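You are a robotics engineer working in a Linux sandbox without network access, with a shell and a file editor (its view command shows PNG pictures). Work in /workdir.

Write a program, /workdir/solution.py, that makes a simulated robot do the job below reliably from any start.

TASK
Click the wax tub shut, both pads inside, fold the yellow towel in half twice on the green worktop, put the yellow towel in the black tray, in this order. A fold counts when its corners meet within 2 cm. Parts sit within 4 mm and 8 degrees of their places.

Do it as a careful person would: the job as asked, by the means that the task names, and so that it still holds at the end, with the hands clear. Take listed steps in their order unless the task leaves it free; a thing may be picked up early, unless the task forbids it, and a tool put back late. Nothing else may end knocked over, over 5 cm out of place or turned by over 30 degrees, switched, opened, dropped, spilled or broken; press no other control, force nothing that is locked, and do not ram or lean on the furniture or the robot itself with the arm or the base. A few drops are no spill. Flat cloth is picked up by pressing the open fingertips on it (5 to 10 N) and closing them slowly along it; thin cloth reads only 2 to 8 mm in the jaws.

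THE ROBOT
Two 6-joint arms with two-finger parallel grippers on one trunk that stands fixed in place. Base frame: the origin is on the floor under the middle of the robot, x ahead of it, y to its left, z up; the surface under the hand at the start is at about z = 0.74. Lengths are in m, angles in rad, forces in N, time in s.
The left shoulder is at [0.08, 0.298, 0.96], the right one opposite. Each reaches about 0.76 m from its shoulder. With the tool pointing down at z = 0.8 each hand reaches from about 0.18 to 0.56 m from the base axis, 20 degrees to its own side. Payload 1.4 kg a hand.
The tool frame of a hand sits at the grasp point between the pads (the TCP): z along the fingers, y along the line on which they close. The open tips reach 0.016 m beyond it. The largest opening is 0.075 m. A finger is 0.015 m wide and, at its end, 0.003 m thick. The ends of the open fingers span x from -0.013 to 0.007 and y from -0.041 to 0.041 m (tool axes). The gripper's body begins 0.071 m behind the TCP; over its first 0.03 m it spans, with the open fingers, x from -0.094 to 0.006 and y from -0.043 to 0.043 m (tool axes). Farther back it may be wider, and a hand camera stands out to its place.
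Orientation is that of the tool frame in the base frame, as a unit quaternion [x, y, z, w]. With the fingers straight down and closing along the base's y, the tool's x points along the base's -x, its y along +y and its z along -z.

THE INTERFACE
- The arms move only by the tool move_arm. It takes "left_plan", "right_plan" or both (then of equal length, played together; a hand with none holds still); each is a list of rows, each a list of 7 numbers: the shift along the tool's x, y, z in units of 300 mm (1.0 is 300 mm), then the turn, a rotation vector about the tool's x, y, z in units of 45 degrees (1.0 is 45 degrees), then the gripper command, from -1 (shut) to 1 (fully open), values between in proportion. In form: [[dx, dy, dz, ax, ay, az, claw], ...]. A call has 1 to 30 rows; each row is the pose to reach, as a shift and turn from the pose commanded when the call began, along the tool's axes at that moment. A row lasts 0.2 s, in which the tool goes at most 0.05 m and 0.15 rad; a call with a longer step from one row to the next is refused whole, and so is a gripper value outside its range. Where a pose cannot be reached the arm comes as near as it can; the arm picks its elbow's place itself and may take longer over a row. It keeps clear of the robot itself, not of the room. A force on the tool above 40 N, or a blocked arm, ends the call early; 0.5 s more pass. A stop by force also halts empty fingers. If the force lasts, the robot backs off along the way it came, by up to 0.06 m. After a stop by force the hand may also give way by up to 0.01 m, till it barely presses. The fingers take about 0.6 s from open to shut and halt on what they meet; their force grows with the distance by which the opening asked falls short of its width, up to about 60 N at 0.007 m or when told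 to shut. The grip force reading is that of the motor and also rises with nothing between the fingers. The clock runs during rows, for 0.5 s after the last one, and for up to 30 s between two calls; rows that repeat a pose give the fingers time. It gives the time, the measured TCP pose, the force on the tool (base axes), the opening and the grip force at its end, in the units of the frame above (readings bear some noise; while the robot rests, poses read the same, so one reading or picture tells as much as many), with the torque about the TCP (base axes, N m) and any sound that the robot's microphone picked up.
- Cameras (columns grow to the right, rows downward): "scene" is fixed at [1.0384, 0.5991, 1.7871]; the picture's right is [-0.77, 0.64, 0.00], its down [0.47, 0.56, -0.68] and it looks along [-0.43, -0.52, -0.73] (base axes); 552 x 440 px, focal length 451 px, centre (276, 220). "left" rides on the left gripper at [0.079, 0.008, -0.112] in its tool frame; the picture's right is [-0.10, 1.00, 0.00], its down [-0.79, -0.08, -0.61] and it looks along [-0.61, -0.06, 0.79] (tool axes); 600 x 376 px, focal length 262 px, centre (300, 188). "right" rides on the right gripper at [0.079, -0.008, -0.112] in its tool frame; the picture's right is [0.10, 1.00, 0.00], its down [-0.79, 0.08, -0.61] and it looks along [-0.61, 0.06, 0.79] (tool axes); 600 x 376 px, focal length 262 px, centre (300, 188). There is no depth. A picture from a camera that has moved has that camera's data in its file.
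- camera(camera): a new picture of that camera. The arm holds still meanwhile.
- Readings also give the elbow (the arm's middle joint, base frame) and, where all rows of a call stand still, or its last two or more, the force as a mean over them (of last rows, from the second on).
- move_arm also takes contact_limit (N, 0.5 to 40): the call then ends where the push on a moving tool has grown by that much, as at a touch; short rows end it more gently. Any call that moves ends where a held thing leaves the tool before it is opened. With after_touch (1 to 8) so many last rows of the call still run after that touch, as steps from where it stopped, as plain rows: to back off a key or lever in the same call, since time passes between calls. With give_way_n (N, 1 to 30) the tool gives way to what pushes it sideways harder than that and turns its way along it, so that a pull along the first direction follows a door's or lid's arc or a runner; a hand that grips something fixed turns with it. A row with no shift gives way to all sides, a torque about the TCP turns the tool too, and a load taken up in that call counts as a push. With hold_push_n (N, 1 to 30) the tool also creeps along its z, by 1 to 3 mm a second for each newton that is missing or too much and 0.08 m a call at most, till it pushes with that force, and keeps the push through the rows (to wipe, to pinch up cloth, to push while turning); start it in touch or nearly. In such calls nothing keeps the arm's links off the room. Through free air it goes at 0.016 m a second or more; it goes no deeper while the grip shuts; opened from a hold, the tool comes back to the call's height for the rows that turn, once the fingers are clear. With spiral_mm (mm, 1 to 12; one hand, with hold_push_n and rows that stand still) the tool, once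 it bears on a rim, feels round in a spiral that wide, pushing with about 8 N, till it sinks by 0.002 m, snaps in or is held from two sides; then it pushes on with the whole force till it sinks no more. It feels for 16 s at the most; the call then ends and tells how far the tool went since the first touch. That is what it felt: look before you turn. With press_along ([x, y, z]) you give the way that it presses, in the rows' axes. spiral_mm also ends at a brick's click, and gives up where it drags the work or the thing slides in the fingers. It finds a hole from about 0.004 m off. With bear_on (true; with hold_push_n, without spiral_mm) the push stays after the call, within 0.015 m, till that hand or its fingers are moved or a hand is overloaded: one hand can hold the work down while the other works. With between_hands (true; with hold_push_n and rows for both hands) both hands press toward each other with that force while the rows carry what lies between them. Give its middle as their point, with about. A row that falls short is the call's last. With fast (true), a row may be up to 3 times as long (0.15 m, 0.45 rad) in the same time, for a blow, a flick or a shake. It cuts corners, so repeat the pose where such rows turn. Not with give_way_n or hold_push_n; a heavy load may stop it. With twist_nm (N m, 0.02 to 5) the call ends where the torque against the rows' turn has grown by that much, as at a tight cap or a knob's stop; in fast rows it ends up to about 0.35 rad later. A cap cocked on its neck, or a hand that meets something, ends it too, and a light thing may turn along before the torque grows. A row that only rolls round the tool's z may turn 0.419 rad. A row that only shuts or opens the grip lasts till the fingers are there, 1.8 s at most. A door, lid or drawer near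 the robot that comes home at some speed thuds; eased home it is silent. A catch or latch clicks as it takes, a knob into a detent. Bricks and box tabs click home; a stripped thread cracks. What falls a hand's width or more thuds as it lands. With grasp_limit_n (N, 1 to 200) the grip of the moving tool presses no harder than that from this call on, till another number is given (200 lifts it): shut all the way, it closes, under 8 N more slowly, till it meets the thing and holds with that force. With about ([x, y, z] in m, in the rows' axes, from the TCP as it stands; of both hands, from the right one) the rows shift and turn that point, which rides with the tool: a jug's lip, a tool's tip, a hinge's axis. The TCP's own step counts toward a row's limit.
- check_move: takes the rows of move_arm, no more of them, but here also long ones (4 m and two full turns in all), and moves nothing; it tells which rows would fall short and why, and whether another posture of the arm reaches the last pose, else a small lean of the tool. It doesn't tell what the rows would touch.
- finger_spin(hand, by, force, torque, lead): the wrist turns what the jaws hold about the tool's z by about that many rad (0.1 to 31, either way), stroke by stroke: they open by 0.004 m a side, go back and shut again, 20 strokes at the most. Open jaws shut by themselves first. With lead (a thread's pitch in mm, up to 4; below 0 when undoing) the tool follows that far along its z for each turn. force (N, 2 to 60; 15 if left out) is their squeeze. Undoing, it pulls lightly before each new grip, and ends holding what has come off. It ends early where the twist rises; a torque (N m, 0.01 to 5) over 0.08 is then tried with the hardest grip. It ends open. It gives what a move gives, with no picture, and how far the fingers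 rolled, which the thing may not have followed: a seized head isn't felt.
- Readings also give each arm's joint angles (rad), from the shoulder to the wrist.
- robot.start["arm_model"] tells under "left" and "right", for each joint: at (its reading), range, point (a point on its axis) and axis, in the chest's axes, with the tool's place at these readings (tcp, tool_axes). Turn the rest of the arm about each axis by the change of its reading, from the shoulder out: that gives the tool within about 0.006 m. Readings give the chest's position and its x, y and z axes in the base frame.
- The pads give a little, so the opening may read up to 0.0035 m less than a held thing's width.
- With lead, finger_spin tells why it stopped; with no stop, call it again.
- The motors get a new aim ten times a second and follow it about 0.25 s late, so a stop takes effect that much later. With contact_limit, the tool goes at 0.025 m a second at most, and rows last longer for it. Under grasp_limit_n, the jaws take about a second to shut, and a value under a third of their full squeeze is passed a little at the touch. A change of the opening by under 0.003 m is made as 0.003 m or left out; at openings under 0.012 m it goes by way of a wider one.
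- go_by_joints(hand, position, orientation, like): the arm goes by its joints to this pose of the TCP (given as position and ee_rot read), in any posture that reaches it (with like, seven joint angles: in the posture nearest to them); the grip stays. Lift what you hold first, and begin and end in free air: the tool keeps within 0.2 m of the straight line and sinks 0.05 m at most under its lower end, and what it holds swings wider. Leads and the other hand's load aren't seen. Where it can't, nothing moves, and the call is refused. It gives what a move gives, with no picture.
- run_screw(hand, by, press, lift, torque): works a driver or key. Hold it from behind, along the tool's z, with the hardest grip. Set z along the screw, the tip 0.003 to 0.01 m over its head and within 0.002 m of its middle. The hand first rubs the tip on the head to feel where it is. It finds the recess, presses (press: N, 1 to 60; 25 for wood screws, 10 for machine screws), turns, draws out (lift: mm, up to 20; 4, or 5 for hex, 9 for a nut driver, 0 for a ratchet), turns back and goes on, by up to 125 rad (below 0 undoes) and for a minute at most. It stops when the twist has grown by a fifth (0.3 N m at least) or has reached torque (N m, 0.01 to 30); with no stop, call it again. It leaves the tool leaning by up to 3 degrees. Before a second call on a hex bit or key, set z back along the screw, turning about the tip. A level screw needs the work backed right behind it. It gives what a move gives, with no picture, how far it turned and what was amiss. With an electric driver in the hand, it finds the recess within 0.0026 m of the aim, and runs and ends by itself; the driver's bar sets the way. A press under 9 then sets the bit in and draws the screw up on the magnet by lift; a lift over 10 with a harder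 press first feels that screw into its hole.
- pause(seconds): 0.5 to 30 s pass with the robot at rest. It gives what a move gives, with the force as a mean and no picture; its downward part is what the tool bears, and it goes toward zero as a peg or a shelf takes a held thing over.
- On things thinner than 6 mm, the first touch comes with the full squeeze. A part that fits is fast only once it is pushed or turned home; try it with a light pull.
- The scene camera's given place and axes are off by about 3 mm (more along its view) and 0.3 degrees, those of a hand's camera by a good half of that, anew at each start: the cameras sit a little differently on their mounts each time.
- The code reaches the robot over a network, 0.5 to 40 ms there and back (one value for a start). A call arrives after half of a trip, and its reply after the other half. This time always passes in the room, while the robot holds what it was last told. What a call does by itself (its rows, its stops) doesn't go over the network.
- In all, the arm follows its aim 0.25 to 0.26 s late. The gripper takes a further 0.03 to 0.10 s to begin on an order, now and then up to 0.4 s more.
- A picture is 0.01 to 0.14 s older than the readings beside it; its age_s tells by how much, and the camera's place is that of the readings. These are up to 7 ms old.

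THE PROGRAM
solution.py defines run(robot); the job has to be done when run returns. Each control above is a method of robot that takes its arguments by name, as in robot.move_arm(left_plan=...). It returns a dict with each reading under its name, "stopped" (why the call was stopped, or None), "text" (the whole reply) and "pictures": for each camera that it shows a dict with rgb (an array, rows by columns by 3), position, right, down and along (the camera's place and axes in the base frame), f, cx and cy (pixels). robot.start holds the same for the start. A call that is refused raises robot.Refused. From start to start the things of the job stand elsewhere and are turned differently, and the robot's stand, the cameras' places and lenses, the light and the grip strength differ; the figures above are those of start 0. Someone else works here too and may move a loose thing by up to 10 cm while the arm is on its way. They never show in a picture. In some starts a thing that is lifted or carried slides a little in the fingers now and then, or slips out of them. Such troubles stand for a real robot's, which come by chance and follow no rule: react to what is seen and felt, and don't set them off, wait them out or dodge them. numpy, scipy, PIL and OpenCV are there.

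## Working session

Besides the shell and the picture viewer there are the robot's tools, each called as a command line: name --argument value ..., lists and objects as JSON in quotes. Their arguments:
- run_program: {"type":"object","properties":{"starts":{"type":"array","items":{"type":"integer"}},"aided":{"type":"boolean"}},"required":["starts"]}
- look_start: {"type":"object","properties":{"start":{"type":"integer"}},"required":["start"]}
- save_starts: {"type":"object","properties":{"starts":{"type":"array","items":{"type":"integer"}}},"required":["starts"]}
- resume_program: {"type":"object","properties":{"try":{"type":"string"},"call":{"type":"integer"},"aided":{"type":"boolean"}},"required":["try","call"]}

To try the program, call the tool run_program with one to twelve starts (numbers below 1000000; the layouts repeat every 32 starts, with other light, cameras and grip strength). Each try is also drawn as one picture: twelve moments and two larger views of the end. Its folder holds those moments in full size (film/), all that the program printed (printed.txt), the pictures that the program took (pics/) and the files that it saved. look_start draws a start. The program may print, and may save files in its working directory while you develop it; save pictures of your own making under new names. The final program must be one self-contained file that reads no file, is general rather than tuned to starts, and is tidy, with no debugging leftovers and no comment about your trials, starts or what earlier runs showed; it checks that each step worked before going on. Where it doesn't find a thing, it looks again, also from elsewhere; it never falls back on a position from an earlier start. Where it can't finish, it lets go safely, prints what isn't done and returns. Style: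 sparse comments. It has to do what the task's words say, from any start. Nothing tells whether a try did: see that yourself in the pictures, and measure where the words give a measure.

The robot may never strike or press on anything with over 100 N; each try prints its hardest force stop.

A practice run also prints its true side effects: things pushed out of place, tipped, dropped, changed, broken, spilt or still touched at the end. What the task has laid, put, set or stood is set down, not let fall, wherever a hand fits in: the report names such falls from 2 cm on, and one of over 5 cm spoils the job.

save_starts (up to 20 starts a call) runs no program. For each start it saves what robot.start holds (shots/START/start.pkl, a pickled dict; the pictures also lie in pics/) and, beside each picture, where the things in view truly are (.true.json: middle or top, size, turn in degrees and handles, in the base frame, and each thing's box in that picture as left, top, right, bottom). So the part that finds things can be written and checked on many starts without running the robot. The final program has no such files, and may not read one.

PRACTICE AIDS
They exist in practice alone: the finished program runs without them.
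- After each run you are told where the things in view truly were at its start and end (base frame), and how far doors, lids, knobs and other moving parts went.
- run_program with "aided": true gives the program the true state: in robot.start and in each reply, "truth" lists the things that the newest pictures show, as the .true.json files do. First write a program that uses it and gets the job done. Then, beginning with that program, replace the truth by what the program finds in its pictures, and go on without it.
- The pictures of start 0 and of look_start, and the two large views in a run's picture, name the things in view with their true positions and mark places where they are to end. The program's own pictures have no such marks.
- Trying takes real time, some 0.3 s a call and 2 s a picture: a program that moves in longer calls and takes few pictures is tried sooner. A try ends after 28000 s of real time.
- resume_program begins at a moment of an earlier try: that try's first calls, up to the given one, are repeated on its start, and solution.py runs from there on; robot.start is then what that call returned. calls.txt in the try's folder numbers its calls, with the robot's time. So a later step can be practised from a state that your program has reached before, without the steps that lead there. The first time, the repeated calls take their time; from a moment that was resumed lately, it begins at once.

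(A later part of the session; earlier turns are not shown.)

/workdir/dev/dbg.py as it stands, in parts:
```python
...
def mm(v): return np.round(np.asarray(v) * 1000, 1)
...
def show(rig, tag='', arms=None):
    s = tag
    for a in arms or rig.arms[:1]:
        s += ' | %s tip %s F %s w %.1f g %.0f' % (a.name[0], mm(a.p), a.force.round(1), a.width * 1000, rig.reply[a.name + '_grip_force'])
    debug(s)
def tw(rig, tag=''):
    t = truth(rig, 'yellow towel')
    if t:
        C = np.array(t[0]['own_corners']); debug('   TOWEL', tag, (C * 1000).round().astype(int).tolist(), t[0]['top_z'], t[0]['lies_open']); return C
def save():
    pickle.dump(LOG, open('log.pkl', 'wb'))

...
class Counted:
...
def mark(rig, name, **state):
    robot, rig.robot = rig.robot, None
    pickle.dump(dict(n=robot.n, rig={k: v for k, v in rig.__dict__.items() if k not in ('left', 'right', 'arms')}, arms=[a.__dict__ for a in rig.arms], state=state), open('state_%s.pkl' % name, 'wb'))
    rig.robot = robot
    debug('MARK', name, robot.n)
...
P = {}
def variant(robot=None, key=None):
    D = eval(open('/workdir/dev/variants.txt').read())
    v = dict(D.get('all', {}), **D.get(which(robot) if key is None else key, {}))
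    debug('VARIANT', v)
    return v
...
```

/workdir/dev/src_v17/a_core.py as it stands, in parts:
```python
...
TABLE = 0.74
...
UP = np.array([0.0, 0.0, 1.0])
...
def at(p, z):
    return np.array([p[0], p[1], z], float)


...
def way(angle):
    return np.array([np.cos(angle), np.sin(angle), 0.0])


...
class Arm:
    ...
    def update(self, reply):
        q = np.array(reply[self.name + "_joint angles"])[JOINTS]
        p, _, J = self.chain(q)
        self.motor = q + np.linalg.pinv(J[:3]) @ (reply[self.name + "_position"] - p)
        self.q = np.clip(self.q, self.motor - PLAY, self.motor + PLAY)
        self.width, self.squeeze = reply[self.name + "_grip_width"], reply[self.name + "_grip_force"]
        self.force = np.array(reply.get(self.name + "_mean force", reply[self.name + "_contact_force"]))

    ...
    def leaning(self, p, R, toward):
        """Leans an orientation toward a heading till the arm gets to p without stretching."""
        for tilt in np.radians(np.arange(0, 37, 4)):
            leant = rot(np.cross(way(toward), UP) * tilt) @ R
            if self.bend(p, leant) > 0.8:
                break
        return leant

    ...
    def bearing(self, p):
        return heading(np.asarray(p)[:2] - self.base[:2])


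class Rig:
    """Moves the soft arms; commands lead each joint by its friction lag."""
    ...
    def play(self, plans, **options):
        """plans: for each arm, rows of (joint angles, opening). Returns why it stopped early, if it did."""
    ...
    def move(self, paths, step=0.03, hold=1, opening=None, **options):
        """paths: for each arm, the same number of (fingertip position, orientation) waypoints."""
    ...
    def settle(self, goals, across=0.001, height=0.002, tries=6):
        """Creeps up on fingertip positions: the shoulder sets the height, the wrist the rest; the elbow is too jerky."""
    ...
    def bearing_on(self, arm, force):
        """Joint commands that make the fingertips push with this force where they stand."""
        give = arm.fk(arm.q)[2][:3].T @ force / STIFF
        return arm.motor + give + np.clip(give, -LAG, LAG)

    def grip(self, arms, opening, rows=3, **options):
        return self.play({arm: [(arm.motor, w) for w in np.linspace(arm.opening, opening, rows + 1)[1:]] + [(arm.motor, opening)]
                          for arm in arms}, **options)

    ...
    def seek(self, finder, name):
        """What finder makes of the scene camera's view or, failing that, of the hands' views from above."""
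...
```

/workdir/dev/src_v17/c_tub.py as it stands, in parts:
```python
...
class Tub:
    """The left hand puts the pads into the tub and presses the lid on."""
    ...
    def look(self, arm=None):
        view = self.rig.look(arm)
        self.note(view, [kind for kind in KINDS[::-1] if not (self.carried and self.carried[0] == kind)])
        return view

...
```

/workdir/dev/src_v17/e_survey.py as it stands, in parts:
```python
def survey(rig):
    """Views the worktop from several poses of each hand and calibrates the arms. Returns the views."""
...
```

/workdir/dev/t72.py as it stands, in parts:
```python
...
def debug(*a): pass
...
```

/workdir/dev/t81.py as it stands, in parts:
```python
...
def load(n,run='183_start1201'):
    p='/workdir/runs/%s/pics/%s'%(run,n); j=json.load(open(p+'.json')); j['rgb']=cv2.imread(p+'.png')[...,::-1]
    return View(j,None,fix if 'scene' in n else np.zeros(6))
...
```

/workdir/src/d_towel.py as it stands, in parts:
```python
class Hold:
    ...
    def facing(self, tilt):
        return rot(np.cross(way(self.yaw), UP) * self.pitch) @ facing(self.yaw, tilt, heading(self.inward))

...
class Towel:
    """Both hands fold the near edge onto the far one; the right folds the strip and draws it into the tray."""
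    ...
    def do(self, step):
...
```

```bash
cd /workdir && cat src/b_vision.py; cat src/g_final.py src/e_survey.py
```

```text
def chroma(rgb):
    f = np.log(np.maximum(rgb, 0) + 8.0)
    return np.stack([f[..., 0] - f[..., 1], f[..., 2] - f[..., 1], f[..., 1]], -1)


def blueness(tone):
    return tone[..., 1] - tone[..., 0]


def is_colour(kind, tone):
    """tone: log red/green, log blue/green and log brightness, each less that of the worktop."""
    r, b, light = tone[..., 0], tone[..., 1], tone[..., 2]
    if kind == "green":
        return (np.abs(r) < 0.16) & (np.abs(b) < 0.14)
    if kind == "pad":
        return (r > 0.64) & (b < 0.05)
    if kind == "towel":
        return (r > 0.22) & (r < 0.64) & (b < -0.15) & (light > -0.7)
    if kind == "lid":
        return (r > 0.14) & (r < 0.5) & (b > 0.02) & (b < 0.35) & (light > -0.65)
    if kind == "white":
        return is_colour("lid", tone) & (light > 0.15)
    if kind == "tub":
        return (b - r > 0.42) & (b > 0.15)
    return (r > 0.1) & (r < 0.6) & (b > 0.03) & (light < -0.65)


class View:
    """One picture, with its camera's corrected pose."""

    def __init__(self, picture, arm=None, scene_fix=np.zeros(6)):
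        self.rgb = picture["rgb"].astype(np.float32)
        self.f, self.centre = picture["f"], np.array([picture["cx"], picture["cy"]]) - 0.5
        self.arm = arm
        p = np.array(picture["position"], float)
        R = Rotation.from_matrix(np.c_[picture["right"], picture["down"], picture["along"]]).as_matrix()
        if arm:
            hand_p, hand_R, _ = arm.chain(arm.motor)
            self.q, p, R = arm.q, hand_R.T @ (p - hand_p) - TIP, hand_R.T @ R
        self.mount = (p, R)
        self.aim(scene_fix)
        tone = chroma(cv2.GaussianBlur(self.rgb, (0, 0), 0.8))
        greenish = tone[(tone[..., 0] < -0.08) & (tone[..., 1] < -0.05) & (tone[..., 2] > 3.9)]
        self.green = np.median(greenish, 0) if len(greenish) > 300 else np.array([-0.3, -0.2, 4.8])
        self.tone = tone - self.green

    def aim(self, scene_fix):
        p, R = self.mount
        if self.arm:
            hand_p, hand_R, _ = self.arm.fk(self.q)
            self.p, self.R = hand_p + hand_R @ p, hand_R @ R
        else:
            self.p, self.R = p + scene_fix[:3], rot(scene_fix[3:]) @ R

    def pixel(self, points):
        d = (np.asarray(points) - self.p) @ self.R
        return self.centre + self.f * d[..., :2] / np.maximum(d[..., 2:], 1e-3)

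    def ray(self, pixels):
        d = (np.asarray(pixels, float) - self.centre) / self.f
        return np.concatenate([d, np.ones_like(d[..., :1])], -1) @ self.R.T

    def place(self, pixels, z):
        d = self.ray(pixels)
        return self.p + d * (z - self.p[2]) / np.minimum(d[..., 2:], -1e-3)

    def mask(self, kind):
        return is_colour(kind, self.tone).astype(np.uint8)

    def bare(self, shape):
        """The share of a shape in the picture that shows only worktop or towel."""
        tone = self.tone[shape > 0]
        return np.mean(is_colour("green", tone) | is_colour("towel", tone)) if len(tone) > 30 else 0.0

    def towel_mask(self, least=200):
        """Yellow patches within the arms' range; wood is redder and darker."""
        mask = cv2.morphologyEx(self.mask("towel"), cv2.MORPH_OPEN, np.ones((3, 3), np.uint8))
        count, labels, stats, middles = cv2.connectedComponentsWithStats(mask)
        keep = np.zeros(count, np.uint8)
        for i in range(1, count):
            if stats[i, cv2.CC_STAT_AREA] > least:
                x, y, _ = self.place(middles[i], TABLE)
                r, b, light = np.median(self.tone[labels == i], 0)
                keep[i] = 0.1 < x < 0.8 and abs(y) < 0.65 and b < -0.27 and light > -0.25 and r < 0.58
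        return keep[labels]

    def edges(self, pixels, normals, reach, accept):
        """The strongest colour step along each normal whose two sides pass accept(inner, outer)."""
        t = np.arange(-reach - 3, reach + 3.01, 0.5)
        side = np.c_[-normals[:, 1], normals[:, 0]]
        profile = 0
        for k in (-1, 0, 1):
            uv = (pixels[:, None] + t[None, :, None] * normals[:, None] + k * side[:, None]).astype(np.float32)
            profile = profile + cv2.remap(self.rgb, uv[..., 0], uv[..., 1], cv2.INTER_LINEAR,
                                          borderMode=cv2.BORDER_REPLICATE) / 3
        m = np.arange(6, len(t) - 6)
        inner = (profile[:, m - 3] + profile[:, m - 4] + profile[:, m - 5]) / 3
        outer = (profile[:, m + 3] + profile[:, m + 4] + profile[:, m + 5]) / 3
        size = np.linalg.norm(outer - inner, axis=2) + 1e-6
        change = (outer - inner) / size[..., None]
        strength = ((profile[:, m + 1] - profile[:, m - 1]) * change).sum(2)
        strength *= accept(chroma(inner) - self.green, chroma(outer) - self.green)
        i, k = np.arange(len(pixels)), strength.argmax(1)
        around = profile[i[:, None], m[k][:, None] + np.arange(-4, 5)] - inner[i, k][:, None]
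        share = np.clip((around * change[i, k][:, None]).sum(2) / size[i, k][:, None], 0, 1)
        found = pixels + (t[m[k]] + 0.5 * (4.5 - share.sum(1)))[:, None] * normals
        inside = np.all((found > 3) & (found < np.array(self.rgb.shape[1::-1]) - 4), axis=1)
        return found, (strength[i, k] > 2) & inside

    def border(self, mask, accept, reach=2):
        """Sub-pixel points on a mask's outline, and their outward normals."""
        lines = [c[:, 0] for c in cv2.findContours(mask, cv2.RETR_EXTERNAL, cv2.CHAIN_APPROX_NONE)[0]]
        if not lines:
            return np.zeros((0, 2)), np.zeros((0, 2))
        along = np.vstack([np.roll(c, -3, 0) - np.roll(c, 3, 0) for c in lines]).astype(float)
        normals = np.c_[-along[:, 1], along[:, 0]] / np.maximum(np.linalg.norm(along, axis=1), 1e-6)[:, None]
        found, good = self.edges(np.vstack(lines).astype(float), normals, reach, accept)
        return found[good], normals[good]

    def outline(self, mask, inside, z):
        """Places at height z where a mask's patches meet the bare worktop, and their outward normals."""
        found, normals = self.border(mask, lambda a, b: inside(a) & is_colour("green", b))
        u, v = np.clip((found + 6 * normals).round().astype(int), 0, np.array(mask.shape[::-1]) - 1).T
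        bare = is_colour("green", self.tone[v, u])
        found, normals = found[bare], normals[bare]
        places = self.place(found, z)
        out = np.cross(self.place(found + np.c_[-normals[:, 1], normals[:, 0]], z) - places, UP)
        out *= np.sign((out * (self.place(found + normals, z) - places)).sum(1))[:, None]
        return places, out / np.maximum(np.linalg.norm(out, axis=1), 1e-9)[:, None]

    def towel_border(self, z=CLOTH, least=200):
        return self.outline(self.towel_mask(least), lambda tone: is_colour("towel", tone), z)


def fit_line(points, normal, scale):
    """Robust line n . p = d through points, starting from a normal."""
    d = np.median(points @ normal)
    for width in (4, 3, 2, 1, 1):
        weight = 1 / (1 + ((points @ normal - d) / (scale * width)) ** 2) ** 2
        middle = np.average(points, 0, weight)
        spread = ((points - middle) * weight[:, None]).T @ (points - middle)
        best = np.linalg.eigh(spread[:2, :2])[1][:, 0]
        normal = at(best * np.sign(best @ normal[:2]), 0)
        d = middle @ normal
    return normal, d


def find_corner(border, guess, normals, span=0.07, slack=0.025):
    """The corner near guess whose two edges face along normals; also the edges' true normals."""
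    places, out = border
    for _ in range(2):
        lines = []
        for n, other in (normals, normals[::-1]):
            offset = places - guess
            near = (out @ n > 0.85) & (np.abs(offset @ n) < slack) & (offset @ other < slack) & (offset @ other > -span)
            if near.sum() < 6 or np.ptp(places[near] @ other) < 0.012:
                return None
            lines.append(fit_line(places[near], n, 0.001))
        normals = [line[0] for line in lines]
        if abs(normals[0] @ normals[1]) > 0.5:
            return None
        guess = at(np.linalg.solve(np.array(normals)[:, :2], [line[1] for line in lines]), places[0, 2])
        slack = 0.008
    return guess, normals


def edge_line(border, point, normal, half=0.06, slack=0.03):
    """The stretch of outline near a point that faces along normal: its point abreast of that one, and its normal."""
    places, out = border
    along = np.cross(UP, normal)
    for slack in (slack, 0.006):
        offset = places - point
        near = (out @ normal > 0.85) & (np.abs(offset @ normal) < slack) & (np.abs(offset @ along) < half)
        if near.sum() < 10 or np.ptp(places[near] @ along) < 0.015:
            return None
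        found, d = fit_line(places[near], normal, 0.001)
        point = point + normal * (d - point @ found) / (normal @ found)
    return point, found


def rounded_edge(view, point, normal, radius, half, slack):
    """The outermost place, abreast of a point, of a rounded edge of the towel; its outline is where sight grazes it."""
    found = edge_line(view.towel_border(TABLE + radius), at(point, TABLE + radius), normal, half, slack)
    if not found:
        return None
    sight = view.p - found[0]
    return found[0] - normal * radius * (np.hypot(sight @ normal, sight[2]) / sight[2] - 1)


def towel_corners(view, z=CLOTH):
    """Near left, near right, far right and far left corner."""
    border = view.towel_border(z, 700)
    places = border[0]
    places = places[(places[:, 0] > 0.1) & (places[:, 0] < 1.0) & (np.abs(places[:, 1]) < 0.7)]
    if len(places) < 60:
        return None
    middle, size, angle = cv2.minAreaRect((places[:, :2] * 1000).astype(np.float32))
    box = np.c_[cv2.boxPoints((middle, size, angle)) / 1000, np.full(4, z)]
    yaw = (np.radians(angle) + np.pi / 4) % (np.pi / 2) - np.pi / 4
    ahead, left = way(yaw), way(yaw + np.pi / 2)
    corners = []
    for a, b in ((-ahead, left), (-ahead, -left), (ahead, -left), (ahead, left)):
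        guess = box[np.argmax(box @ (a + b))]
        found = find_corner(border, guess, [a, b], span=0.12) or find_corner(border, guess, [a, b], span=0.3)
        corners.append(found[0] if found else guess)
    return np.array(corners)


def towel_axes(corners):
    left = unit(at(corners[0] + corners[3] - corners[1] - corners[2], 0))
    return np.cross(left, UP), left


def worktop_edge(view):
    """The x of the worktop's near edge."""
    labels, stats = cv2.connectedComponentsWithStats(cv2.erode(view.mask("green"), np.ones((3, 3), np.uint8)))[1:3]
    v, u = np.nonzero(labels == 1 + np.argmax(stats[1:, cv2.CC_STAT_AREA]))
    return np.percentile(view.place(np.c_[u, v], TABLE)[:, 0], 0.3) - 0.005


def gaps(kind, foot, frame, origin, rays):
    """By how much each ray misses a round thing; zero on its silhouette."""
    o, d = (origin - foot) @ frame, rays @ frame
    slope = d[..., :2] / np.minimum(d[..., 2:], -1e-3)
    nearest = o[2] - (slope @ o[:2]) / np.maximum((slope ** 2).sum(-1), 1e-9)
    return np.min([np.linalg.norm(o[:2] + slope * (np.clip(nearest, low, high) - o[2])[..., None], axis=-1) - radius
                   for radius, low, high in SHAPES[kind]], axis=0)


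def silhouette(view, kind, foot, frame=np.eye(3)):
    mask = np.zeros(view.rgb.shape[:2], np.uint8)
    ring = np.array([way(a) for a in np.linspace(0, 2 * np.pi, 48)])
    for radius, low, high in SHAPES[kind]:
        points = foot + np.vstack([ring * radius + UP * low, ring * radius + UP * high]) @ frame.T
        if np.all((points - view.p) @ view.R[:, 2] > 0.03):
            cv2.fillConvexPoly(mask, cv2.convexHull((view.pixel(points) * 16).astype(np.int32)), 1, shift=4)
    return mask


def fit_round(view, kind, foot, frame=np.eye(3), height=1e-4, reach=8, close=False):
    """Fits a round thing's foot, whose height may be off by so much. Returns it and the share of its outline seen."""
    def accept(inner, outer):
        if kind == "mouth":
            return (blueness(outer) > 0.4) & (blueness(inner) < blueness(outer) - 0.15)
        ground = is_colour("green", outer) | is_colour("towel", outer)
        if kind == "tub" and close:
            # Its foot is faint against its shadow, and the label's lower edge mustn't pass for it.
            return ground & (blueness(inner) > np.maximum(blueness(outer), 0) + 0.1)
        if kind == "tub":
            return ground & ~is_colour("green", inner) & ~is_colour("towel", inner) & ~is_colour("pad", inner)
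        if close:
            ground = (~is_colour(kind, outer) | (outer[..., 2] < inner[..., 2] - 0.2)) & ~is_colour("dark", outer)
        return ground & is_colour(kind, inner)

    guess, share = foot, 0.0
    for reach in (reach, reach // 2, 2):
        mask = silhouette(view, kind, foot, frame)
        rays = view.ray(view.border(mask, accept, reach)[0])
        if len(rays) < 12:
            return foot, 0.0
        pixel = norm(foot - view.p) / view.f

        def misfit(x):
            return np.r_[gaps(kind, x, frame, view.p, rays) / pixel, (x - guess) @ frame[:, 2] / height]

        fit = least_squares(misfit, foot, loss=robust(len(rays), reach / 4), x_scale=1e-3)
        foot = fit.x
        share = (np.abs(fit.fun[:-1]) < 1.2).sum() / (3.2 * np.sqrt(mask.sum()))
    return foot, share


def robust(count, scale):
    """Cauchy loss on the first count residuals, squares on the rest."""
    def loss(z):
        k = np.where(np.arange(len(z)) < count, 1 / scale ** 2, 1e-9)
        return np.array([np.log1p(k * z) / k, 1 / (1 + k * z), -k / (1 + k * z) ** 2])
    return loss


def find_round(view, kind, level=TABLE):
    """The feet of all such things that stand in plain view, the clearest first."""
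    mask = cv2.morphologyEx(view.mask("white" if kind == "lid" else kind), cv2.MORPH_OPEN, np.ones((2, 2), np.uint8))
    if kind == "tub":
        mask = cv2.morphologyEx(mask, cv2.MORPH_CLOSE, np.ones((5, 5), np.uint8))
    stats, middles = cv2.connectedComponentsWithStats(mask)[2:]
    found = []
    for i in 1 + np.flatnonzero(stats[1:, cv2.CC_STAT_AREA] > 15):
        foot = at(view.place(middles[i], level + 0.6 * SHAPES[kind][0][2]), level)
        if not (0.1 < foot[0] < 0.85 and -0.2 < foot[1] < 0.8):
            continue
        area = silhouette(view, kind, foot).sum()
        if (0.06 if kind == "tub" else 0.25) * area < stats[i, cv2.CC_STAT_AREA] < 2.3 * area:
            foot, share = fit_round(view, kind, foot, reach=int(np.clip(0.35 * np.sqrt(area), 4, 24)))
            found.append((share, foot))
    feet = []
    for share, foot in sorted(found, key=lambda item: -item[0]):
        if share > 0.35 and all(norm(foot - other) > 0.035 for other in feet):
            feet.append(foot)
    return feet


def filling(view, tub):
    """The height of the topmost pad's face in the open tub (0 without one), and how well a level pad fits the view."""
    v, u = np.nonzero(silhouette(view, "mouth", tub))
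    orange = view.mask("pad")[v, u] > 0
    fits = [(1 - orange.mean(), 0.0)]
    for z in np.arange(0.037, 0.071, 0.002):
        places = view.place(np.c_[u, v], tub[2] + z)[:, :2] - tub[:2]
        for shift in [np.zeros(2)] + [0.0017 * way(a)[:2] for a in np.arange(8) * np.pi / 4]:
            fits.append((np.mean((np.linalg.norm(places - shift, axis=1) < 0.0228) == orange), z))
    return max(fits)[::-1]


def calibrate(rig, views, corners):
    """Fits the arms' joint offsets and the scene camera's pose so that all views agree. Returns each arm's agreeing sightings."""
    spread = np.array([0.007, 0.007, 0.009, 0.06, 0.03, 0.03, 0.0025, 0.0025, 0.0025])
    marks = [("corner", corner) for corner in corners]
    marks += [(kind, foot) for kind in KINDS for foot in find_round(views[0], kind)]
    prior = np.r_[spread, spread, [0.004] * 3, [0.006] * 3, np.full(2 * len(marks), 0.1)]
    upright = np.array([0.0, 0.25, 1.6, 1.3, 1.57, 0.0])

    def apply(x):
        for arm, part in zip(rig.arms, (x[:9], x[9:18])):
            arm.offsets = part[:6]
            arm.shift = part[6:] + arm.chain(upright)[0] - arm.chain(upright + part[:6])[0]
        rig.scene_fix = x[18:24]
        for view in views:
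            view.aim(rig.scene_fix)
        return np.array([place for _, place in marks]) + np.c_[x[24:].reshape(-1, 2), np.zeros(len(marks))]

    def misfit(x):
        places = apply(x)
        return np.concatenate([(view.pixel(places[i]) - pixel) * weight for view, i, pixel, weight in seen] + [x / prior])

    x = np.zeros(len(prior))
    for slack in (0.06, 0.02, 0.012):
        places, seen = apply(x), []
        ahead, left = unit(places[3] - places[0]), unit(places[0] - places[1])
        for view in views:
            border = view.towel_border()
            for i, normals in enumerate(([-ahead, left], [-ahead, -left], [ahead, -left], [ahead, left])):
                found = find_corner(border, places[i], normals, 0.06 + slack, slack)
                if found:
                    blur = np.hypot(0.5, 0.002 * view.f / norm(found[0] - view.p))
                    seen.append((view, i, view.pixel(found[0]), 1 / blur))
            for kind in KINDS if slack < 0.05 else ():
                for foot in find_round(view, kind):
                    seen += [(view, i, view.pixel(foot), 1.5) for i in range(4, len(marks))
                             if marks[i][0] == kind and norm(foot - places[i]) < slack]
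        x = least_squares(misfit, x, loss=robust(2 * len(seen), slack * 150), x_scale=prior, max_nfev=15).x
    errors = np.linalg.norm(misfit(x)[:2 * len(seen)].reshape(-1, 2), axis=1)
    return [int(sum(view.arm is arm and error < 2.5 for (view, *_), error in zip(seen, errors))) for arm in rig.arms]


def peaks(values, width, count=3):
    """The places where values crowd, the densest first."""
    found = []
    while len(values) > 5 and len(found) < count:
        near = np.exp(-((values[:, None] - values) / width) ** 2)
        found.append(np.average(values, weights=near[near.sum(1).argmax()]))
        values = values[np.abs(values - found[-1]) > 3 * width]
    return found


def find_tray(view):
    """The middle and the turn of the dark square that lies on the worktop; part of it may be hidden."""
    mask = cv2.morphologyEx(view.mask("dark"), cv2.MORPH_OPEN, np.ones((3, 3), np.uint8))
    if view.arm:
        # The hand's own fingers are as dark.
        height, width = mask.shape
        cv2.fillConvexPoly(mask, np.int32([[0, 1], [0.3, 0.35], [0.7, 0.35], [1, 1]] * np.array([width, height])), 0)
    places, out = view.outline(mask, lambda tone: tone[..., 2] < -0.5, TABLE)
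    # On the sides that face away from the camera the outline is the rim's.
    sight = view.p - places
    places = places + sight * (TRAY_RIM / sight[:, 2] * ((sight * out).sum(1) < 0))[:, None]
    near = np.flatnonzero((places[:, 0] > 0.1) & (places[:, 0] < 0.85) & (places[:, 1] > -0.85) & (places[:, 1] < 0.1))
    near, options = near[::1 + len(near) // 500], []
    for turn in np.radians(np.arange(-44, 45)):
        axes = np.array([way(turn), way(turn + np.pi / 2)])
        spots, faces = places[near] @ axes.T, out[near] @ axes.T
        guesses = np.where(np.abs(faces) > 0.85, spots - np.sign(faces) * TRAY / 2, np.inf)
        for middle in product(*(peaks(column[np.isfinite(column)], 0.006) for column in guesses.T)):
            fits = np.exp(-((guesses - middle) / 0.006) ** 2) * (np.abs(spots - middle)[:, ::-1] < TRAY / 2)
            if min(np.ptp(spots[fits[:, k] > 0.5, 1 - k]) if fits[:, k].max() > 0.5 else 0 for k in (0, 1)) > 0.08:
                options.append((fits.sum(0).prod(), at(middle @ axes, TABLE), turn))
    trays = [(middle, turn) for _, middle, turn in sorted(options, key=lambda option: -option[0])[:20] if middle[0] > 0.25]
    return next((tray for tray in trays if shows_tray(view, tray)), None)


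def shows_tray(view, tray):
    """Whether the view bears out that the tray lies there: no worktop shows within it."""
    middle, turn = tray
    rim = np.array([middle + UP * 0.02 + way(turn + a) * TRAY * 0.62 for a in np.radians([45, 135, 225, 315])])
    inside = cv2.fillConvexPoly(np.zeros(view.rgb.shape[:2], np.uint8), view.pixel(rim).clip(-1e4, 1e4).astype(np.int32), 1) > 0
    return inside.any() and view.mask("green")[inside].mean() < 0.04


def follow_tray(view, tray):
    """Where the tray lies now. The arms are as dark as it is, so a big change counts only if its old place is bare."""
    now = find_tray(view) or tray
    near = norm(now[0] - tray[0]) < 0.025 and abs(now[1] - tray[1]) < 0.08
    return now if near or not shows_tray(view, tray) else tray


def beside(tray, p):
    """How far a place lies to the left of the tray."""
    middle, turn = tray
    return (p - middle) @ way(turn + np.pi / 2) - TRAY / 2


def towel_extent(view, tray):
    """How far the towel reaches from the tray's middle: its least and greatest place, ahead and to the left."""
    middle, turn = tray
    v, u = np.nonzero(view.towel_mask())
    places = (view.place(np.c_[u, v], TABLE + 0.025) - middle) @ np.array([way(turn), way(turn + np.pi / 2)]).T
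    places = places[np.abs(places).max(1) < TRAY + 0.05]
    return np.percentile(places, [1, 99], axis=0) if len(places) > 300 else np.full((2, 2), np.inf)


def run(robot):
    rig = Rig(robot)
    tub = Tub(rig)
    towel = Towel(rig, tub)
    steps = [("shutting the tub on both pads", lambda: tub.close(survey(rig))),
             ("the first fold", lambda: towel.do(towel.first_fold)),
             ("the second fold", lambda: towel.do(towel.second_fold)),
             ("laying the towel in the tray", lambda: towel.do(towel.stow)),
             ("getting it wholly inside", lambda: towel.do(towel.tuck_in))]
    try:
        while steps:
            steps[0][1]()
            steps.pop(0)
    except (Trouble, Again, robot.Refused) as trouble:
        print(f"Not done: {', '.join(name for name, _ in steps)} ({trouble}).")
        for release in (tub.set_down if tub.carried else towel.let_go, lambda: rig.park(rig.arms, OPEN)):
            with suppress(Trouble, Again, robot.Refused):
                release()


def survey(rig):
    """Views the worktop from several poses of each hand and calibrates the arms. Returns the views."""
    for _ in range(2):
        scene = rig.look()
        corners = towel_corners(scene)
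        if corners is None:
            corners, scene = rig.seek(towel_corners, "towel"), rig.look()
        views = [scene] + [rig.look(arm) for arm in rig.arms]
        for ahead, aside, z, turn in ((0.02, 0.0, 0.97, 0.4), (0.1, 0.03, 0.9, 1.4), (0.0, 0.03, 0.87, -0.1)):
            goals = {}
            for arm, corner in zip(rig.arms, corners):
                p, R = at(corner + [ahead, arm.side * aside, 0], z), facing(-arm.side * turn)
                p[0] = max(p[0], 0.28)
                while not arm.bend(p, R) and p[0] > 0.28:
                    p = p + 0.02 * unit(at(arm.base - p, 0))
                goals[arm] = [(p, R)]
            rig.move(goals, step=0.04, opening=0.0)
            views += [rig.look(arm) for arm in rig.arms]
        counts = calibrate(rig, views, corners)
        debug('calibrated', counts, [np.degrees(a.offsets).round(1) for a in rig.arms])
        if min(counts) >= 6:
            rig.park([rig.right])
            return views
        rig.park(rig.arms)
    raise Trouble("the cameras don't agree on where things lie")
```

```bash
cd /workdir && cat > dev/t91.py <<'E'
import sys,glob,re,pickle,numpy as np,cv2
ims=[]
for d in sys.argv[2:]:
    d='/workdir/runs/'+d
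    T=open(d+'/debug.txt').read()
    t=float(re.findall(r' *([\d.]+) +TOWEL %s'%sys.argv[1],T)[-1])
    L=[e for e in pickle.load(open(d+'/log.pkl','rb')) if e[0]=='pic' and e[1]=='right' and e[5]<t+0.2]
    e=L[-1]; im=e[2]['rgb'][...,::-1].copy()
    C=np.array([x for x in e[4] if x['name']=='yellow towel'][0]['own_corners'])
    dd=(C-e[3]['p'])@e[3]['R']; uv=np.array([e[2]['cx'],e[2]['cy']])-.5+e[2]['f']*dd[:,:2]/dd[:,2:]
    for k,(u,v) in zip('ABCD',uv): cv2.circle(im,(int(u),int(v)),1,(0,0,255),-1); cv2.putText(im,k,(int(u)-12,int(v)-2),0,0.35,(255,0,0),1)
    cv2.putText(im,d[-12:]+str(((C[:3]-C[3])[:,:2]*1000).round().astype(int).tolist()),(5,370),0,0.5,(255,255,255),1)
    ims.append(im)
cv2.imwrite('/tmp/z.png',np.vstack([np.hstack(ims[i:i+2]) for i in range(0,len(ims),2)]))
E
python3 dev/t91.py FOLD2 186_start703 186_start699 186_start696 186_start697 159_start598 158_start584
```

```text
(no output)
```

View /tmp/z.png

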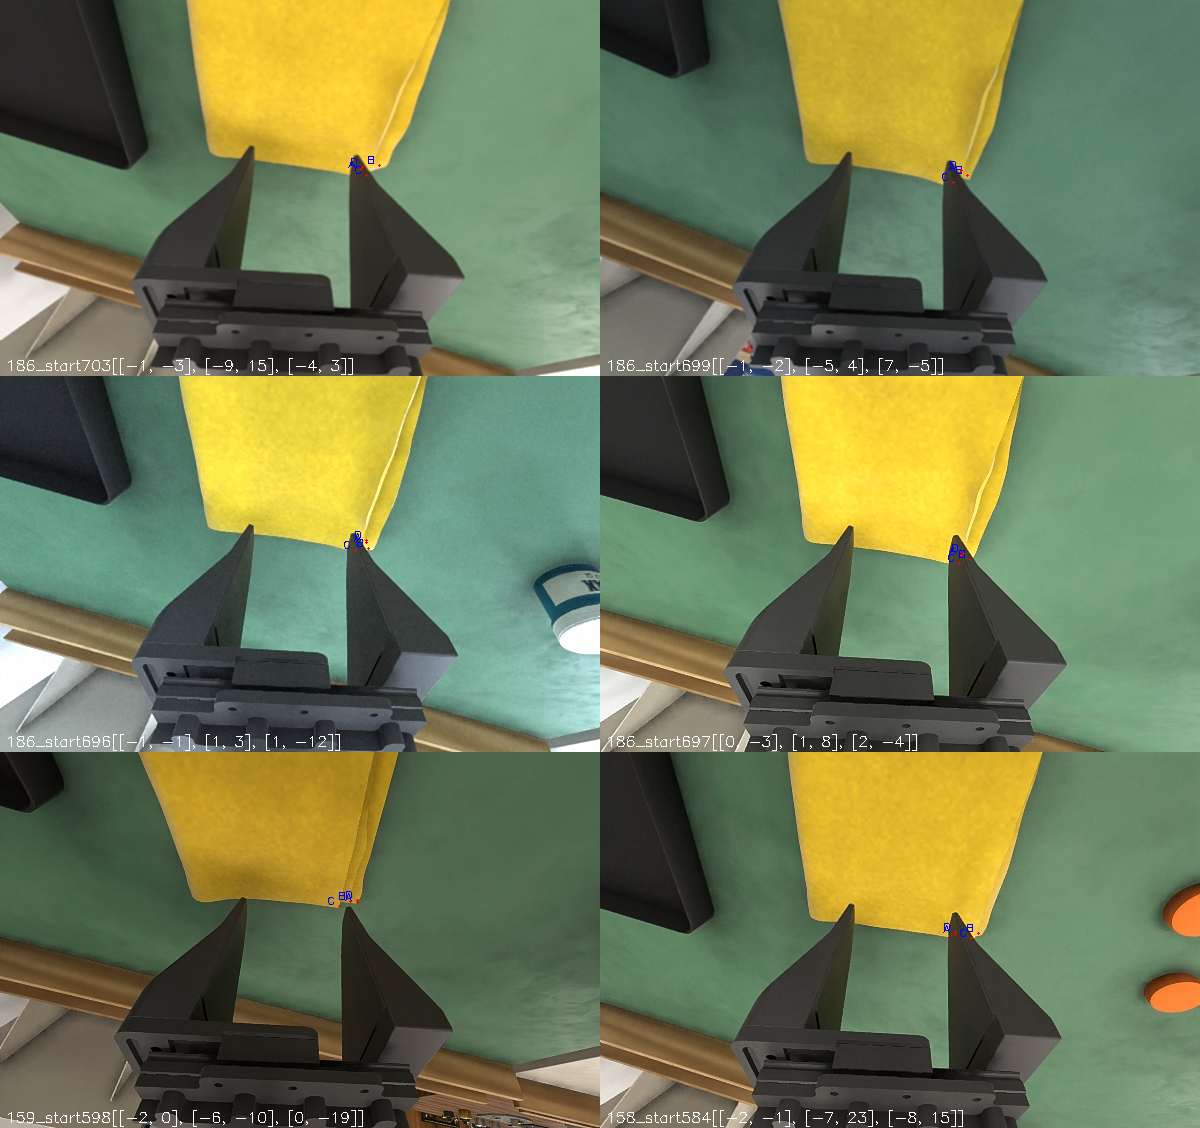

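```bash
cd /workdir && cat > src/f_even.py <<'E'


def trial(towel, tray, spec):
    rig, arm = towel.rig, towel.rig.right
    ahead, left = way(tray[1]), way(tray[1] + np.pi / 2)
    rig.look()
    C = tw(rig, 'before')
    for lateral in spec.get('views', ()):
        p = at(C[2] + left * lateral + ahead * 0.01, TABLE + 0.085)
        rig.move({arm: [(p, arm.leaning(p, facing(tray[1]), arm.bearing(p)))]}, opening=0.03)
        rig.look(arm)
        tw(rig, 'view%d' % (lateral * 1000))
    if 'w' not in spec: return
    top = TABLE + 0.023
    p = at(C[2] - ahead * spec['a'] - left * spec['b'], top)
    R = arm.leaning(p, facing(tray[1] + spec.get('yaw', 0)), arm.bearing(p))
    rig.move({arm: [(p + UP * 0.06, R)]}, opening=spec['w'])
    rig.move({arm: [(p + UP * 0.012, R)]}, step=0.012)
    rig.settle({arm: p + UP * 0.012}, across=0.002, height=0.004, tries=3)
    rig.move({arm: [(p - UP * 0.004, R)]}, step=0.005)
    show(rig, 'down', [arm])
    rig.play({arm: [(rig.bearing_on(arm, -spec['f'] * UP), arm.opening)] * 2})
    show(rig, 'pressed', [arm])
    steps = int(spec['w'] / 0.0033)
    rig.play({arm: [(arm.sent, w) for w in np.linspace(spec['w'], 0, steps + 1)[1:]] + [(arm.sent, 0.0)]}, grasp_limit_n=200)
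    show(rig, 'shut', [arm])
    width = arm.width
    rig.look(); tw(rig, 'shut')
    q = arm.p
    goal = at(q, top + spec['lift']) + left * spec['pull'] - ahead * spec.get('back', 0)
    rig.move({arm: [(at(q, top + spec['lift']), R), (goal, R)]}, step=0.005)
    show(rig, 'pulled', [arm])
    went = arm.p - q
    rig.look(arm); tw(rig, 'pulled')
    rig.grip([arm], spec.get('open', 0.04), rows=4)
    rig.move({arm: [(at(arm.p, TABLE + 0.085), R)]}, step=0.012)
    rig.look(arm); rig.look()
    N = tw(rig, 'after')
    debug('EVEN', {k: v for k, v in spec.items() if k != 'views'}, 'width', mm(width), 'z', mm(q[2] - TABLE), 'went', mm(went).round().astype(int).tolist(), 'moved', mm(N - C).round().astype(int).tolist(), 'rel', mm(N - N[3])[:3].round().astype(int).tolist())


def run(robot):
    robot = Counted(robot)
    rig = Rig(robot)
    P.update(variant(robot))
    tub = Tub(rig)
    towel = Towel(rig, tub)
    try:
        survey(rig)
        for step in (towel.first_fold, towel.second_fold, towel.stow, towel.tuck_in):
            mark(rig, step.__name__, size=towel.size)
            towel.do(step)
        mark(rig, 'even', size=towel.size)
        tray = rig.seek(find_tray, "tray")
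        for spec in P['trials']:
            trial(towel, tray, spec)
    except (Trouble, Again, robot.Refused) as trouble:
        print(f"Not done: ({trouble}).")
    save()
E
python3 - <<'E'
V=(0.0,0.05,0.1)
base=dict(a=0.03,b=0.035,w=0.024,f=4,lift=0.008,pull=0.0)
def t(**k): return dict(base,**k)
sets=[[t(views=V),t(pull=0.008,views=(0.05,)),dict(views=(0.05,))],
      [t(views=V,f=7),t(f=7,pull=0.008,views=(0.05,)),dict(views=(0.05,))],
      [t(views=V,w=0.034,b=0.04),t(w=0.034,b=0.04,f=7,views=(0.05,)),dict(views=(0.05,))],
      [t(views=V,yaw=-1.57,a=0.04,b=0.03,pull=0.01),t(yaw=-1.57,a=0.04,b=0.03,pull=0.01,w=0.032,f=7,views=(0.05,)),dict(views=(0.05,))]]
open('/workdir/dev/variants.txt','w').write(repr({i:dict(trials=sets[i%4]) for i in range(32)}))
E
./mk.sh src/c_tub.py src/d_towel.py src/e_survey.py src/f_even.py
```

```text
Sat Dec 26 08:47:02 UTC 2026
```

run_program --starts '[706,707,708,709,710,711,712,713]' --aided true

```text
start 706: the program ran to its end; ended at 213 s after 180 calls; force stops 0; side effects: none; picture: runs/188_start706/film.png
truly, at the start (base frame, m): wax tub middle [0.426, 0.425, 0.772], turned 135.0 degrees; wax pad middle [0.539, 0.415, 0.748], turned 43.0 degrees; wax pad middle [0.638, 0.208, 0.748], turned -52.0 degrees; tub lid middle [0.418, 0.275, 0.747], turned 55.0 degrees; yellow towel middle [0.516, -0.048, 0.744], its own corners [[0.322, 0.102, 0.744], [0.357, -0.24, 0.743], [0.712, -0.206, 0.745], [0.673, 0.147, 0.744]], 98% lying open; green worktop top [0.602, -0.05, 0.74], turned -90.0 degrees; black tray top [0.46, -0.4, 0.744], turned -90.0 degrees; red tray middle [0.36, 0.86, 0.753], turned -90.0 degrees
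truly, at the end (base frame, m): wax tub middle [0.426, 0.425, 0.772], turned 135.0 degrees; wax pad middle [0.539, 0.415, 0.748], turned 43.0 degrees; wax pad middle [0.638, 0.208, 0.748], turned -52.0 degrees; tub lid middle [0.418, 0.275, 0.747], turned 55.0 degrees; yellow towel middle [0.461, -0.393, 0.756], its own corners [[0.534, -0.298, 0.752], [0.532, -0.3, 0.758], [0.534, -0.314, 0.764], [0.533, -0.304, 0.747]], 25% lying open; green worktop top [0.602, -0.05, 0.74], turned -90.0 degrees; black tray top [0.46, -0.4, 0.744], turned -90.0 degrees; black tray middle [0.46, -0.4, 0.76], turned -90.0 degrees

start 707: the program ran to its end; ended at 213 s after 187 calls; force stops 0; side effects: none; picture: runs/188_start707/film.png
truly, at the start (base frame, m): wax tub middle [0.405, 0.176, 0.772], turned 116.0 degrees; wax pad middle [0.29, 0.117, 0.748], turned -167.0 degrees; wax pad middle [0.628, 0.195, 0.748], turned -116.0 degrees; tub lid middle [0.517, 0.326, 0.747], turned -112.0 degrees; yellow towel middle [0.489, -0.134, 0.744], its own corners [[0.281, -0.003, 0.744], [0.348, -0.34, 0.743], [0.699, -0.273, 0.745], [0.627, 0.075, 0.744]], 98% lying open; green worktop top [0.602, -0.15, 0.74], turned -90.0 degrees; black tray top [0.46, -0.5, 0.744], turned -90.0 degrees; black tray middle [0.46, -0.5, 0.76], turned -90.0 degrees
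truly, at the end (base frame, m): wax tub middle [0.405, 0.176, 0.772], turned 116.0 degrees; wax pad middle [0.29, 0.117, 0.748], turned -167.0 degrees; wax pad middle [0.628, 0.195, 0.748], turned -116.0 degrees; tub lid middle [0.517, 0.326, 0.747], turned -112.0 degrees; yellow towel middle [0.465, -0.498, 0.756], its own corners [[0.54, -0.404, 0.752], [0.538, -0.399, 0.757], [0.536, -0.408, 0.765], [0.539, -0.405, 0.747]], 25% lying open; green worktop top [0.602, -0.15, 0.74], turned -90.0 degrees; black tray top [0.46, -0.5, 0.744], turned -90.0 degrees; black tray middle [0.46, -0.5, 0.76], turned -90.0 degrees

start 708: the program ran to its end; ended at 217 s after 195 calls; force stops 0; side effects: none; picture: runs/188_start708/film.png
truly, at the start (base frame, m): wax tub middle [0.419, 0.174, 0.772], turned 169.0 degrees; wax pad middle [0.602, 0.212, 0.748], turned 180.0 degrees; wax pad middle [0.515, 0.113, 0.748], turned 36.0 degrees; tub lid middle [0.298, 0.3, 0.747], turned 16.0 degrees; yellow towel middle [0.476, -0.146, 0.744], its own corners [[0.281, 0.003, 0.744], [0.318, -0.339, 0.743], [0.673, -0.303, 0.745], [0.632, 0.05, 0.744]], 98% lying open; green worktop top [0.602, -0.15, 0.74], turned -90.0 degrees; black tray top [0.46, -0.5, 0.744], turned -90.0 degrees
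truly, at the end (base frame, m): wax tub middle [0.419, 0.174, 0.772], turned 169.0 degrees; wax pad middle [0.602, 0.212, 0.748], turned 180.0 degrees; wax pad middle [0.515, 0.113, 0.748], turned 36.0 degrees; tub lid middle [0.298, 0.3, 0.747], turned 16.0 degrees; yellow towel middle [0.456, -0.502, 0.756], its own corners [[0.53, -0.413, 0.752], [0.532, -0.4, 0.753], [0.542, -0.41, 0.763], [0.534, -0.414, 0.747]], 27% lying open; green worktop top [0.602, -0.15, 0.74], turned -90.0 degrees; black tray top [0.46, -0.5, 0.744], turned -90.0 degrees; black tray middle [0.46, -0.5, 0.76], turned -90.0 degrees

start 709: the program ran to its end; ended at 215 s after 176 calls; force stops 0; side effects: none; picture: runs/188_start709/film.png
truly, at the start (base frame, m): wax tub middle [0.343, 0.304, 0.772], turned -173.0 degrees; wax pad middle [0.528, 0.32, 0.748], turned 60.0 degrees; wax pad middle [0.434, 0.446, 0.748], turned -103.0 degrees; tub lid middle [0.209, 0.316, 0.747], turned -86.0 degrees; yellow towel middle [0.45, 0.013, 0.744], its own corners [[0.25, 0.155, 0.744], [0.299, -0.185, 0.743], [0.652, -0.137, 0.745], [0.599, 0.214, 0.744]], 98% lying open; green worktop top [0.502, 0.0, 0.74], turned -90.0 degrees; black tray top [0.36, -0.35, 0.744], turned -90.0 degrees; black tray middle [0.36, -0.35, 0.76], turned -90.0 degrees
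truly, at the end (base frame, m): wax tub middle [0.343, 0.304, 0.772], turned -173.0 degrees; wax pad middle [0.528, 0.32, 0.748], turned 60.0 degrees; wax pad middle [0.434, 0.446, 0.748], turned -103.0 degrees; tub lid middle [0.209, 0.316, 0.747], turned -86.0 degrees; yellow towel middle [0.36, -0.356, 0.756], its own corners [[0.429, -0.262, 0.752], [0.43, -0.253, 0.754], [0.436, -0.264, 0.765], [0.43, -0.264, 0.747]], 26% lying open; green worktop top [0.502, 0.0, 0.74], turned -90.0 degrees; black tray top [0.36, -0.35, 0.744], turned -90.0 degrees; black tray middle [0.36, -0.35, 0.76], turned -90.0 degrees

start 710: the program ran to its end; ended at 206 s after 180 calls; force stops 0; side effects: none; picture: runs/188_start710/film.png
truly, at the start (base frame, m): wax tub middle [0.393, 0.368, 0.772], turned -162.0 degrees; wax pad middle [0.691, 0.274, 0.748], turned 167.0 degrees; wax pad middle [0.41, 0.271, 0.748], turned 81.0 degrees; tub lid middle [0.443, 0.183, 0.747], turned 58.0 degrees; yellow towel middle [0.58, -0.044, 0.744], its own corners [[0.381, 0.1, 0.744], [0.426, -0.24, 0.743], [0.781, -0.196, 0.745], [0.731, 0.156, 0.744]], 98% lying open; green worktop top [0.652, -0.05, 0.74], turned -90.0 degrees; black tray top [0.51, -0.4, 0.744], turned -90.0 degrees
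truly, at the end (base frame, m): wax tub middle [0.393, 0.368, 0.772], turned -162.0 degrees; wax pad middle [0.691, 0.274, 0.748], turned 167.0 degrees; wax pad middle [0.41, 0.271, 0.748], turned 81.0 degrees; tub lid middle [0.443, 0.183, 0.747], turned 58.0 degrees; yellow towel middle [0.518, -0.406, 0.756], its own corners [[0.6, -0.324, 0.752], [0.599, -0.31, 0.751], [0.602, -0.328, 0.764], [0.598, -0.317, 0.747]], 26% lying open; green worktop top [0.652, -0.05, 0.74], turned -90.0 degrees; black tray middle [0.51, -0.4, 0.76], turned -90.0 degrees

start 711: the program ran to its end; ended at 207 s after 182 calls; force stops 0; side effects: none; picture: runs/188_start711/film.png
truly, at the start (base frame, m): wax tub middle [0.348, 0.074, 0.772], turned -9.0 degrees; wax pad middle [0.602, 0.16, 0.748], turned -11.0 degrees; wax pad middle [0.492, 0.323, 0.748], turned -154.0 degrees; tub lid middle [0.326, 0.177, 0.747], turned -41.0 degrees; yellow towel middle [0.472, -0.128, 0.744], its own corners [[0.272, 0.014, 0.744], [0.32, -0.326, 0.743], [0.674, -0.278, 0.745], [0.621, 0.073, 0.744]], 98% lying open; green worktop top [0.602, -0.15, 0.74], turned -90.0 degrees; black tray top [0.46, -0.5, 0.744], turned -90.0 degrees
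truly, at the end (base frame, m): wax tub middle [0.348, 0.074, 0.772], turned -9.0 degrees; wax pad middle [0.602, 0.16, 0.748], turned -11.0 degrees; wax pad middle [0.492, 0.323, 0.748], turned -154.0 degrees; tub lid middle [0.326, 0.177, 0.747], turned -41.0 degrees; yellow towel middle [0.469, -0.493, 0.756], its own corners [[0.538, -0.399, 0.752], [0.532, -0.391, 0.754], [0.538, -0.404, 0.765], [0.538, -0.401, 0.747]], 26% lying open; green worktop top [0.602, -0.15, 0.74], turned -90.0 degrees; black tray top [0.46, -0.5, 0.744], turned -90.0 degrees; black tray middle [0.46, -0.5, 0.76], turned -90.0 degrees; red tray middle [0.36, 0.76, 0.753], turned -90.0 degrees

start 712: the program ran to its end; ended at 191 s after 183 calls; force stops 0; side effects: none; picture: runs/188_start712/film.png
truly, at the start (base frame, m): wax tub middle [0.557, 0.339, 0.772], turned 72.0 degrees; wax pad middle [0.404, 0.113, 0.748], turned 67.0 degrees; wax pad middle [0.491, 0.164, 0.748], turned -9.0 degrees; tub lid middle [0.35, 0.249, 0.747], turned 66.0 degrees; yellow towel middle [0.513, -0.146, 0.744], its own corners [[0.32, 0.005, 0.744], [0.352, -0.336, 0.743], [0.708, -0.306, 0.745], [0.672, 0.048, 0.744]], 97% lying open; green worktop top [0.602, -0.15, 0.74], turned -90.0 degrees; black tray top [0.46, -0.5, 0.744], turned -90.0 degrees; red tray middle [0.36, 0.76, 0.753], turned -90.0 degrees
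truly, at the end (base frame, m): wax tub middle [0.557, 0.339, 0.772], turned 72.0 degrees; wax pad middle [0.404, 0.113, 0.748], turned 67.0 degrees; wax pad middle [0.491, 0.164, 0.748], turned -9.0 degrees; tub lid middle [0.35, 0.249, 0.747], turned 66.0 degrees; yellow towel middle [0.471, -0.513, 0.756], its own corners [[0.548, -0.427, 0.752], [0.546, -0.412, 0.755], [0.55, -0.425, 0.764], [0.547, -0.422, 0.747]], 26% lying open; green worktop top [0.602, -0.15, 0.74], turned -90.0 degrees; black tray top [0.46, -0.5, 0.744], turned -90.0 degrees; black tray middle [0.46, -0.5, 0.76], turned -90.0 degrees

start 713: the program ran to its end; ended at 205 s after 183 calls; force stops 0; side effects: none; picture: runs/188_start713/film.png
truly, at the start (base frame, m): wax tub middle [0.337, 0.311, 0.772], turned 58.0 degrees; wax pad middle [0.194, 0.422, 0.748], turned -1.0 degrees; wax pad middle [0.479, 0.297, 0.748], turned -117.0 degrees; tub lid middle [0.306, 0.437, 0.747], turned -92.0 degrees; yellow towel middle [0.501, 0.014, 0.744], its own corners [[0.3, 0.155, 0.744], [0.351, -0.185, 0.743], [0.704, -0.135, 0.745], [0.649, 0.216, 0.744]], 97% lying open; green worktop top [0.502, 0.0, 0.74], turned -90.0 degrees; black tray top [0.36, -0.35, 0.744], turned -90.0 degrees; black tray middle [0.36, -0.35, 0.76], turned -90.0 degrees
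truly, at the end (base frame, m): wax tub middle [0.337, 0.311, 0.772], turned 58.0 degrees; wax pad middle [0.194, 0.422, 0.748], turned -1.0 degrees; wax pad middle [0.479, 0.297, 0.748], turned -117.0 degrees; tub lid middle [0.306, 0.437, 0.747], turned -92.0 degrees; yellow towel middle [0.356, -0.352, 0.756], its own corners [[0.422, -0.252, 0.752], [0.424, -0.249, 0.757], [0.427, -0.262, 0.765], [0.423, -0.253, 0.747]], 26% lying open; green worktop top [0.502, 0.0, 0.74], turned -90.0 degrees; black tray top [0.36, -0.35, 0.744], turned -90.0 degrees; black tray middle [0.36, -0.35, 0.76], turned -90.0 degrees
```

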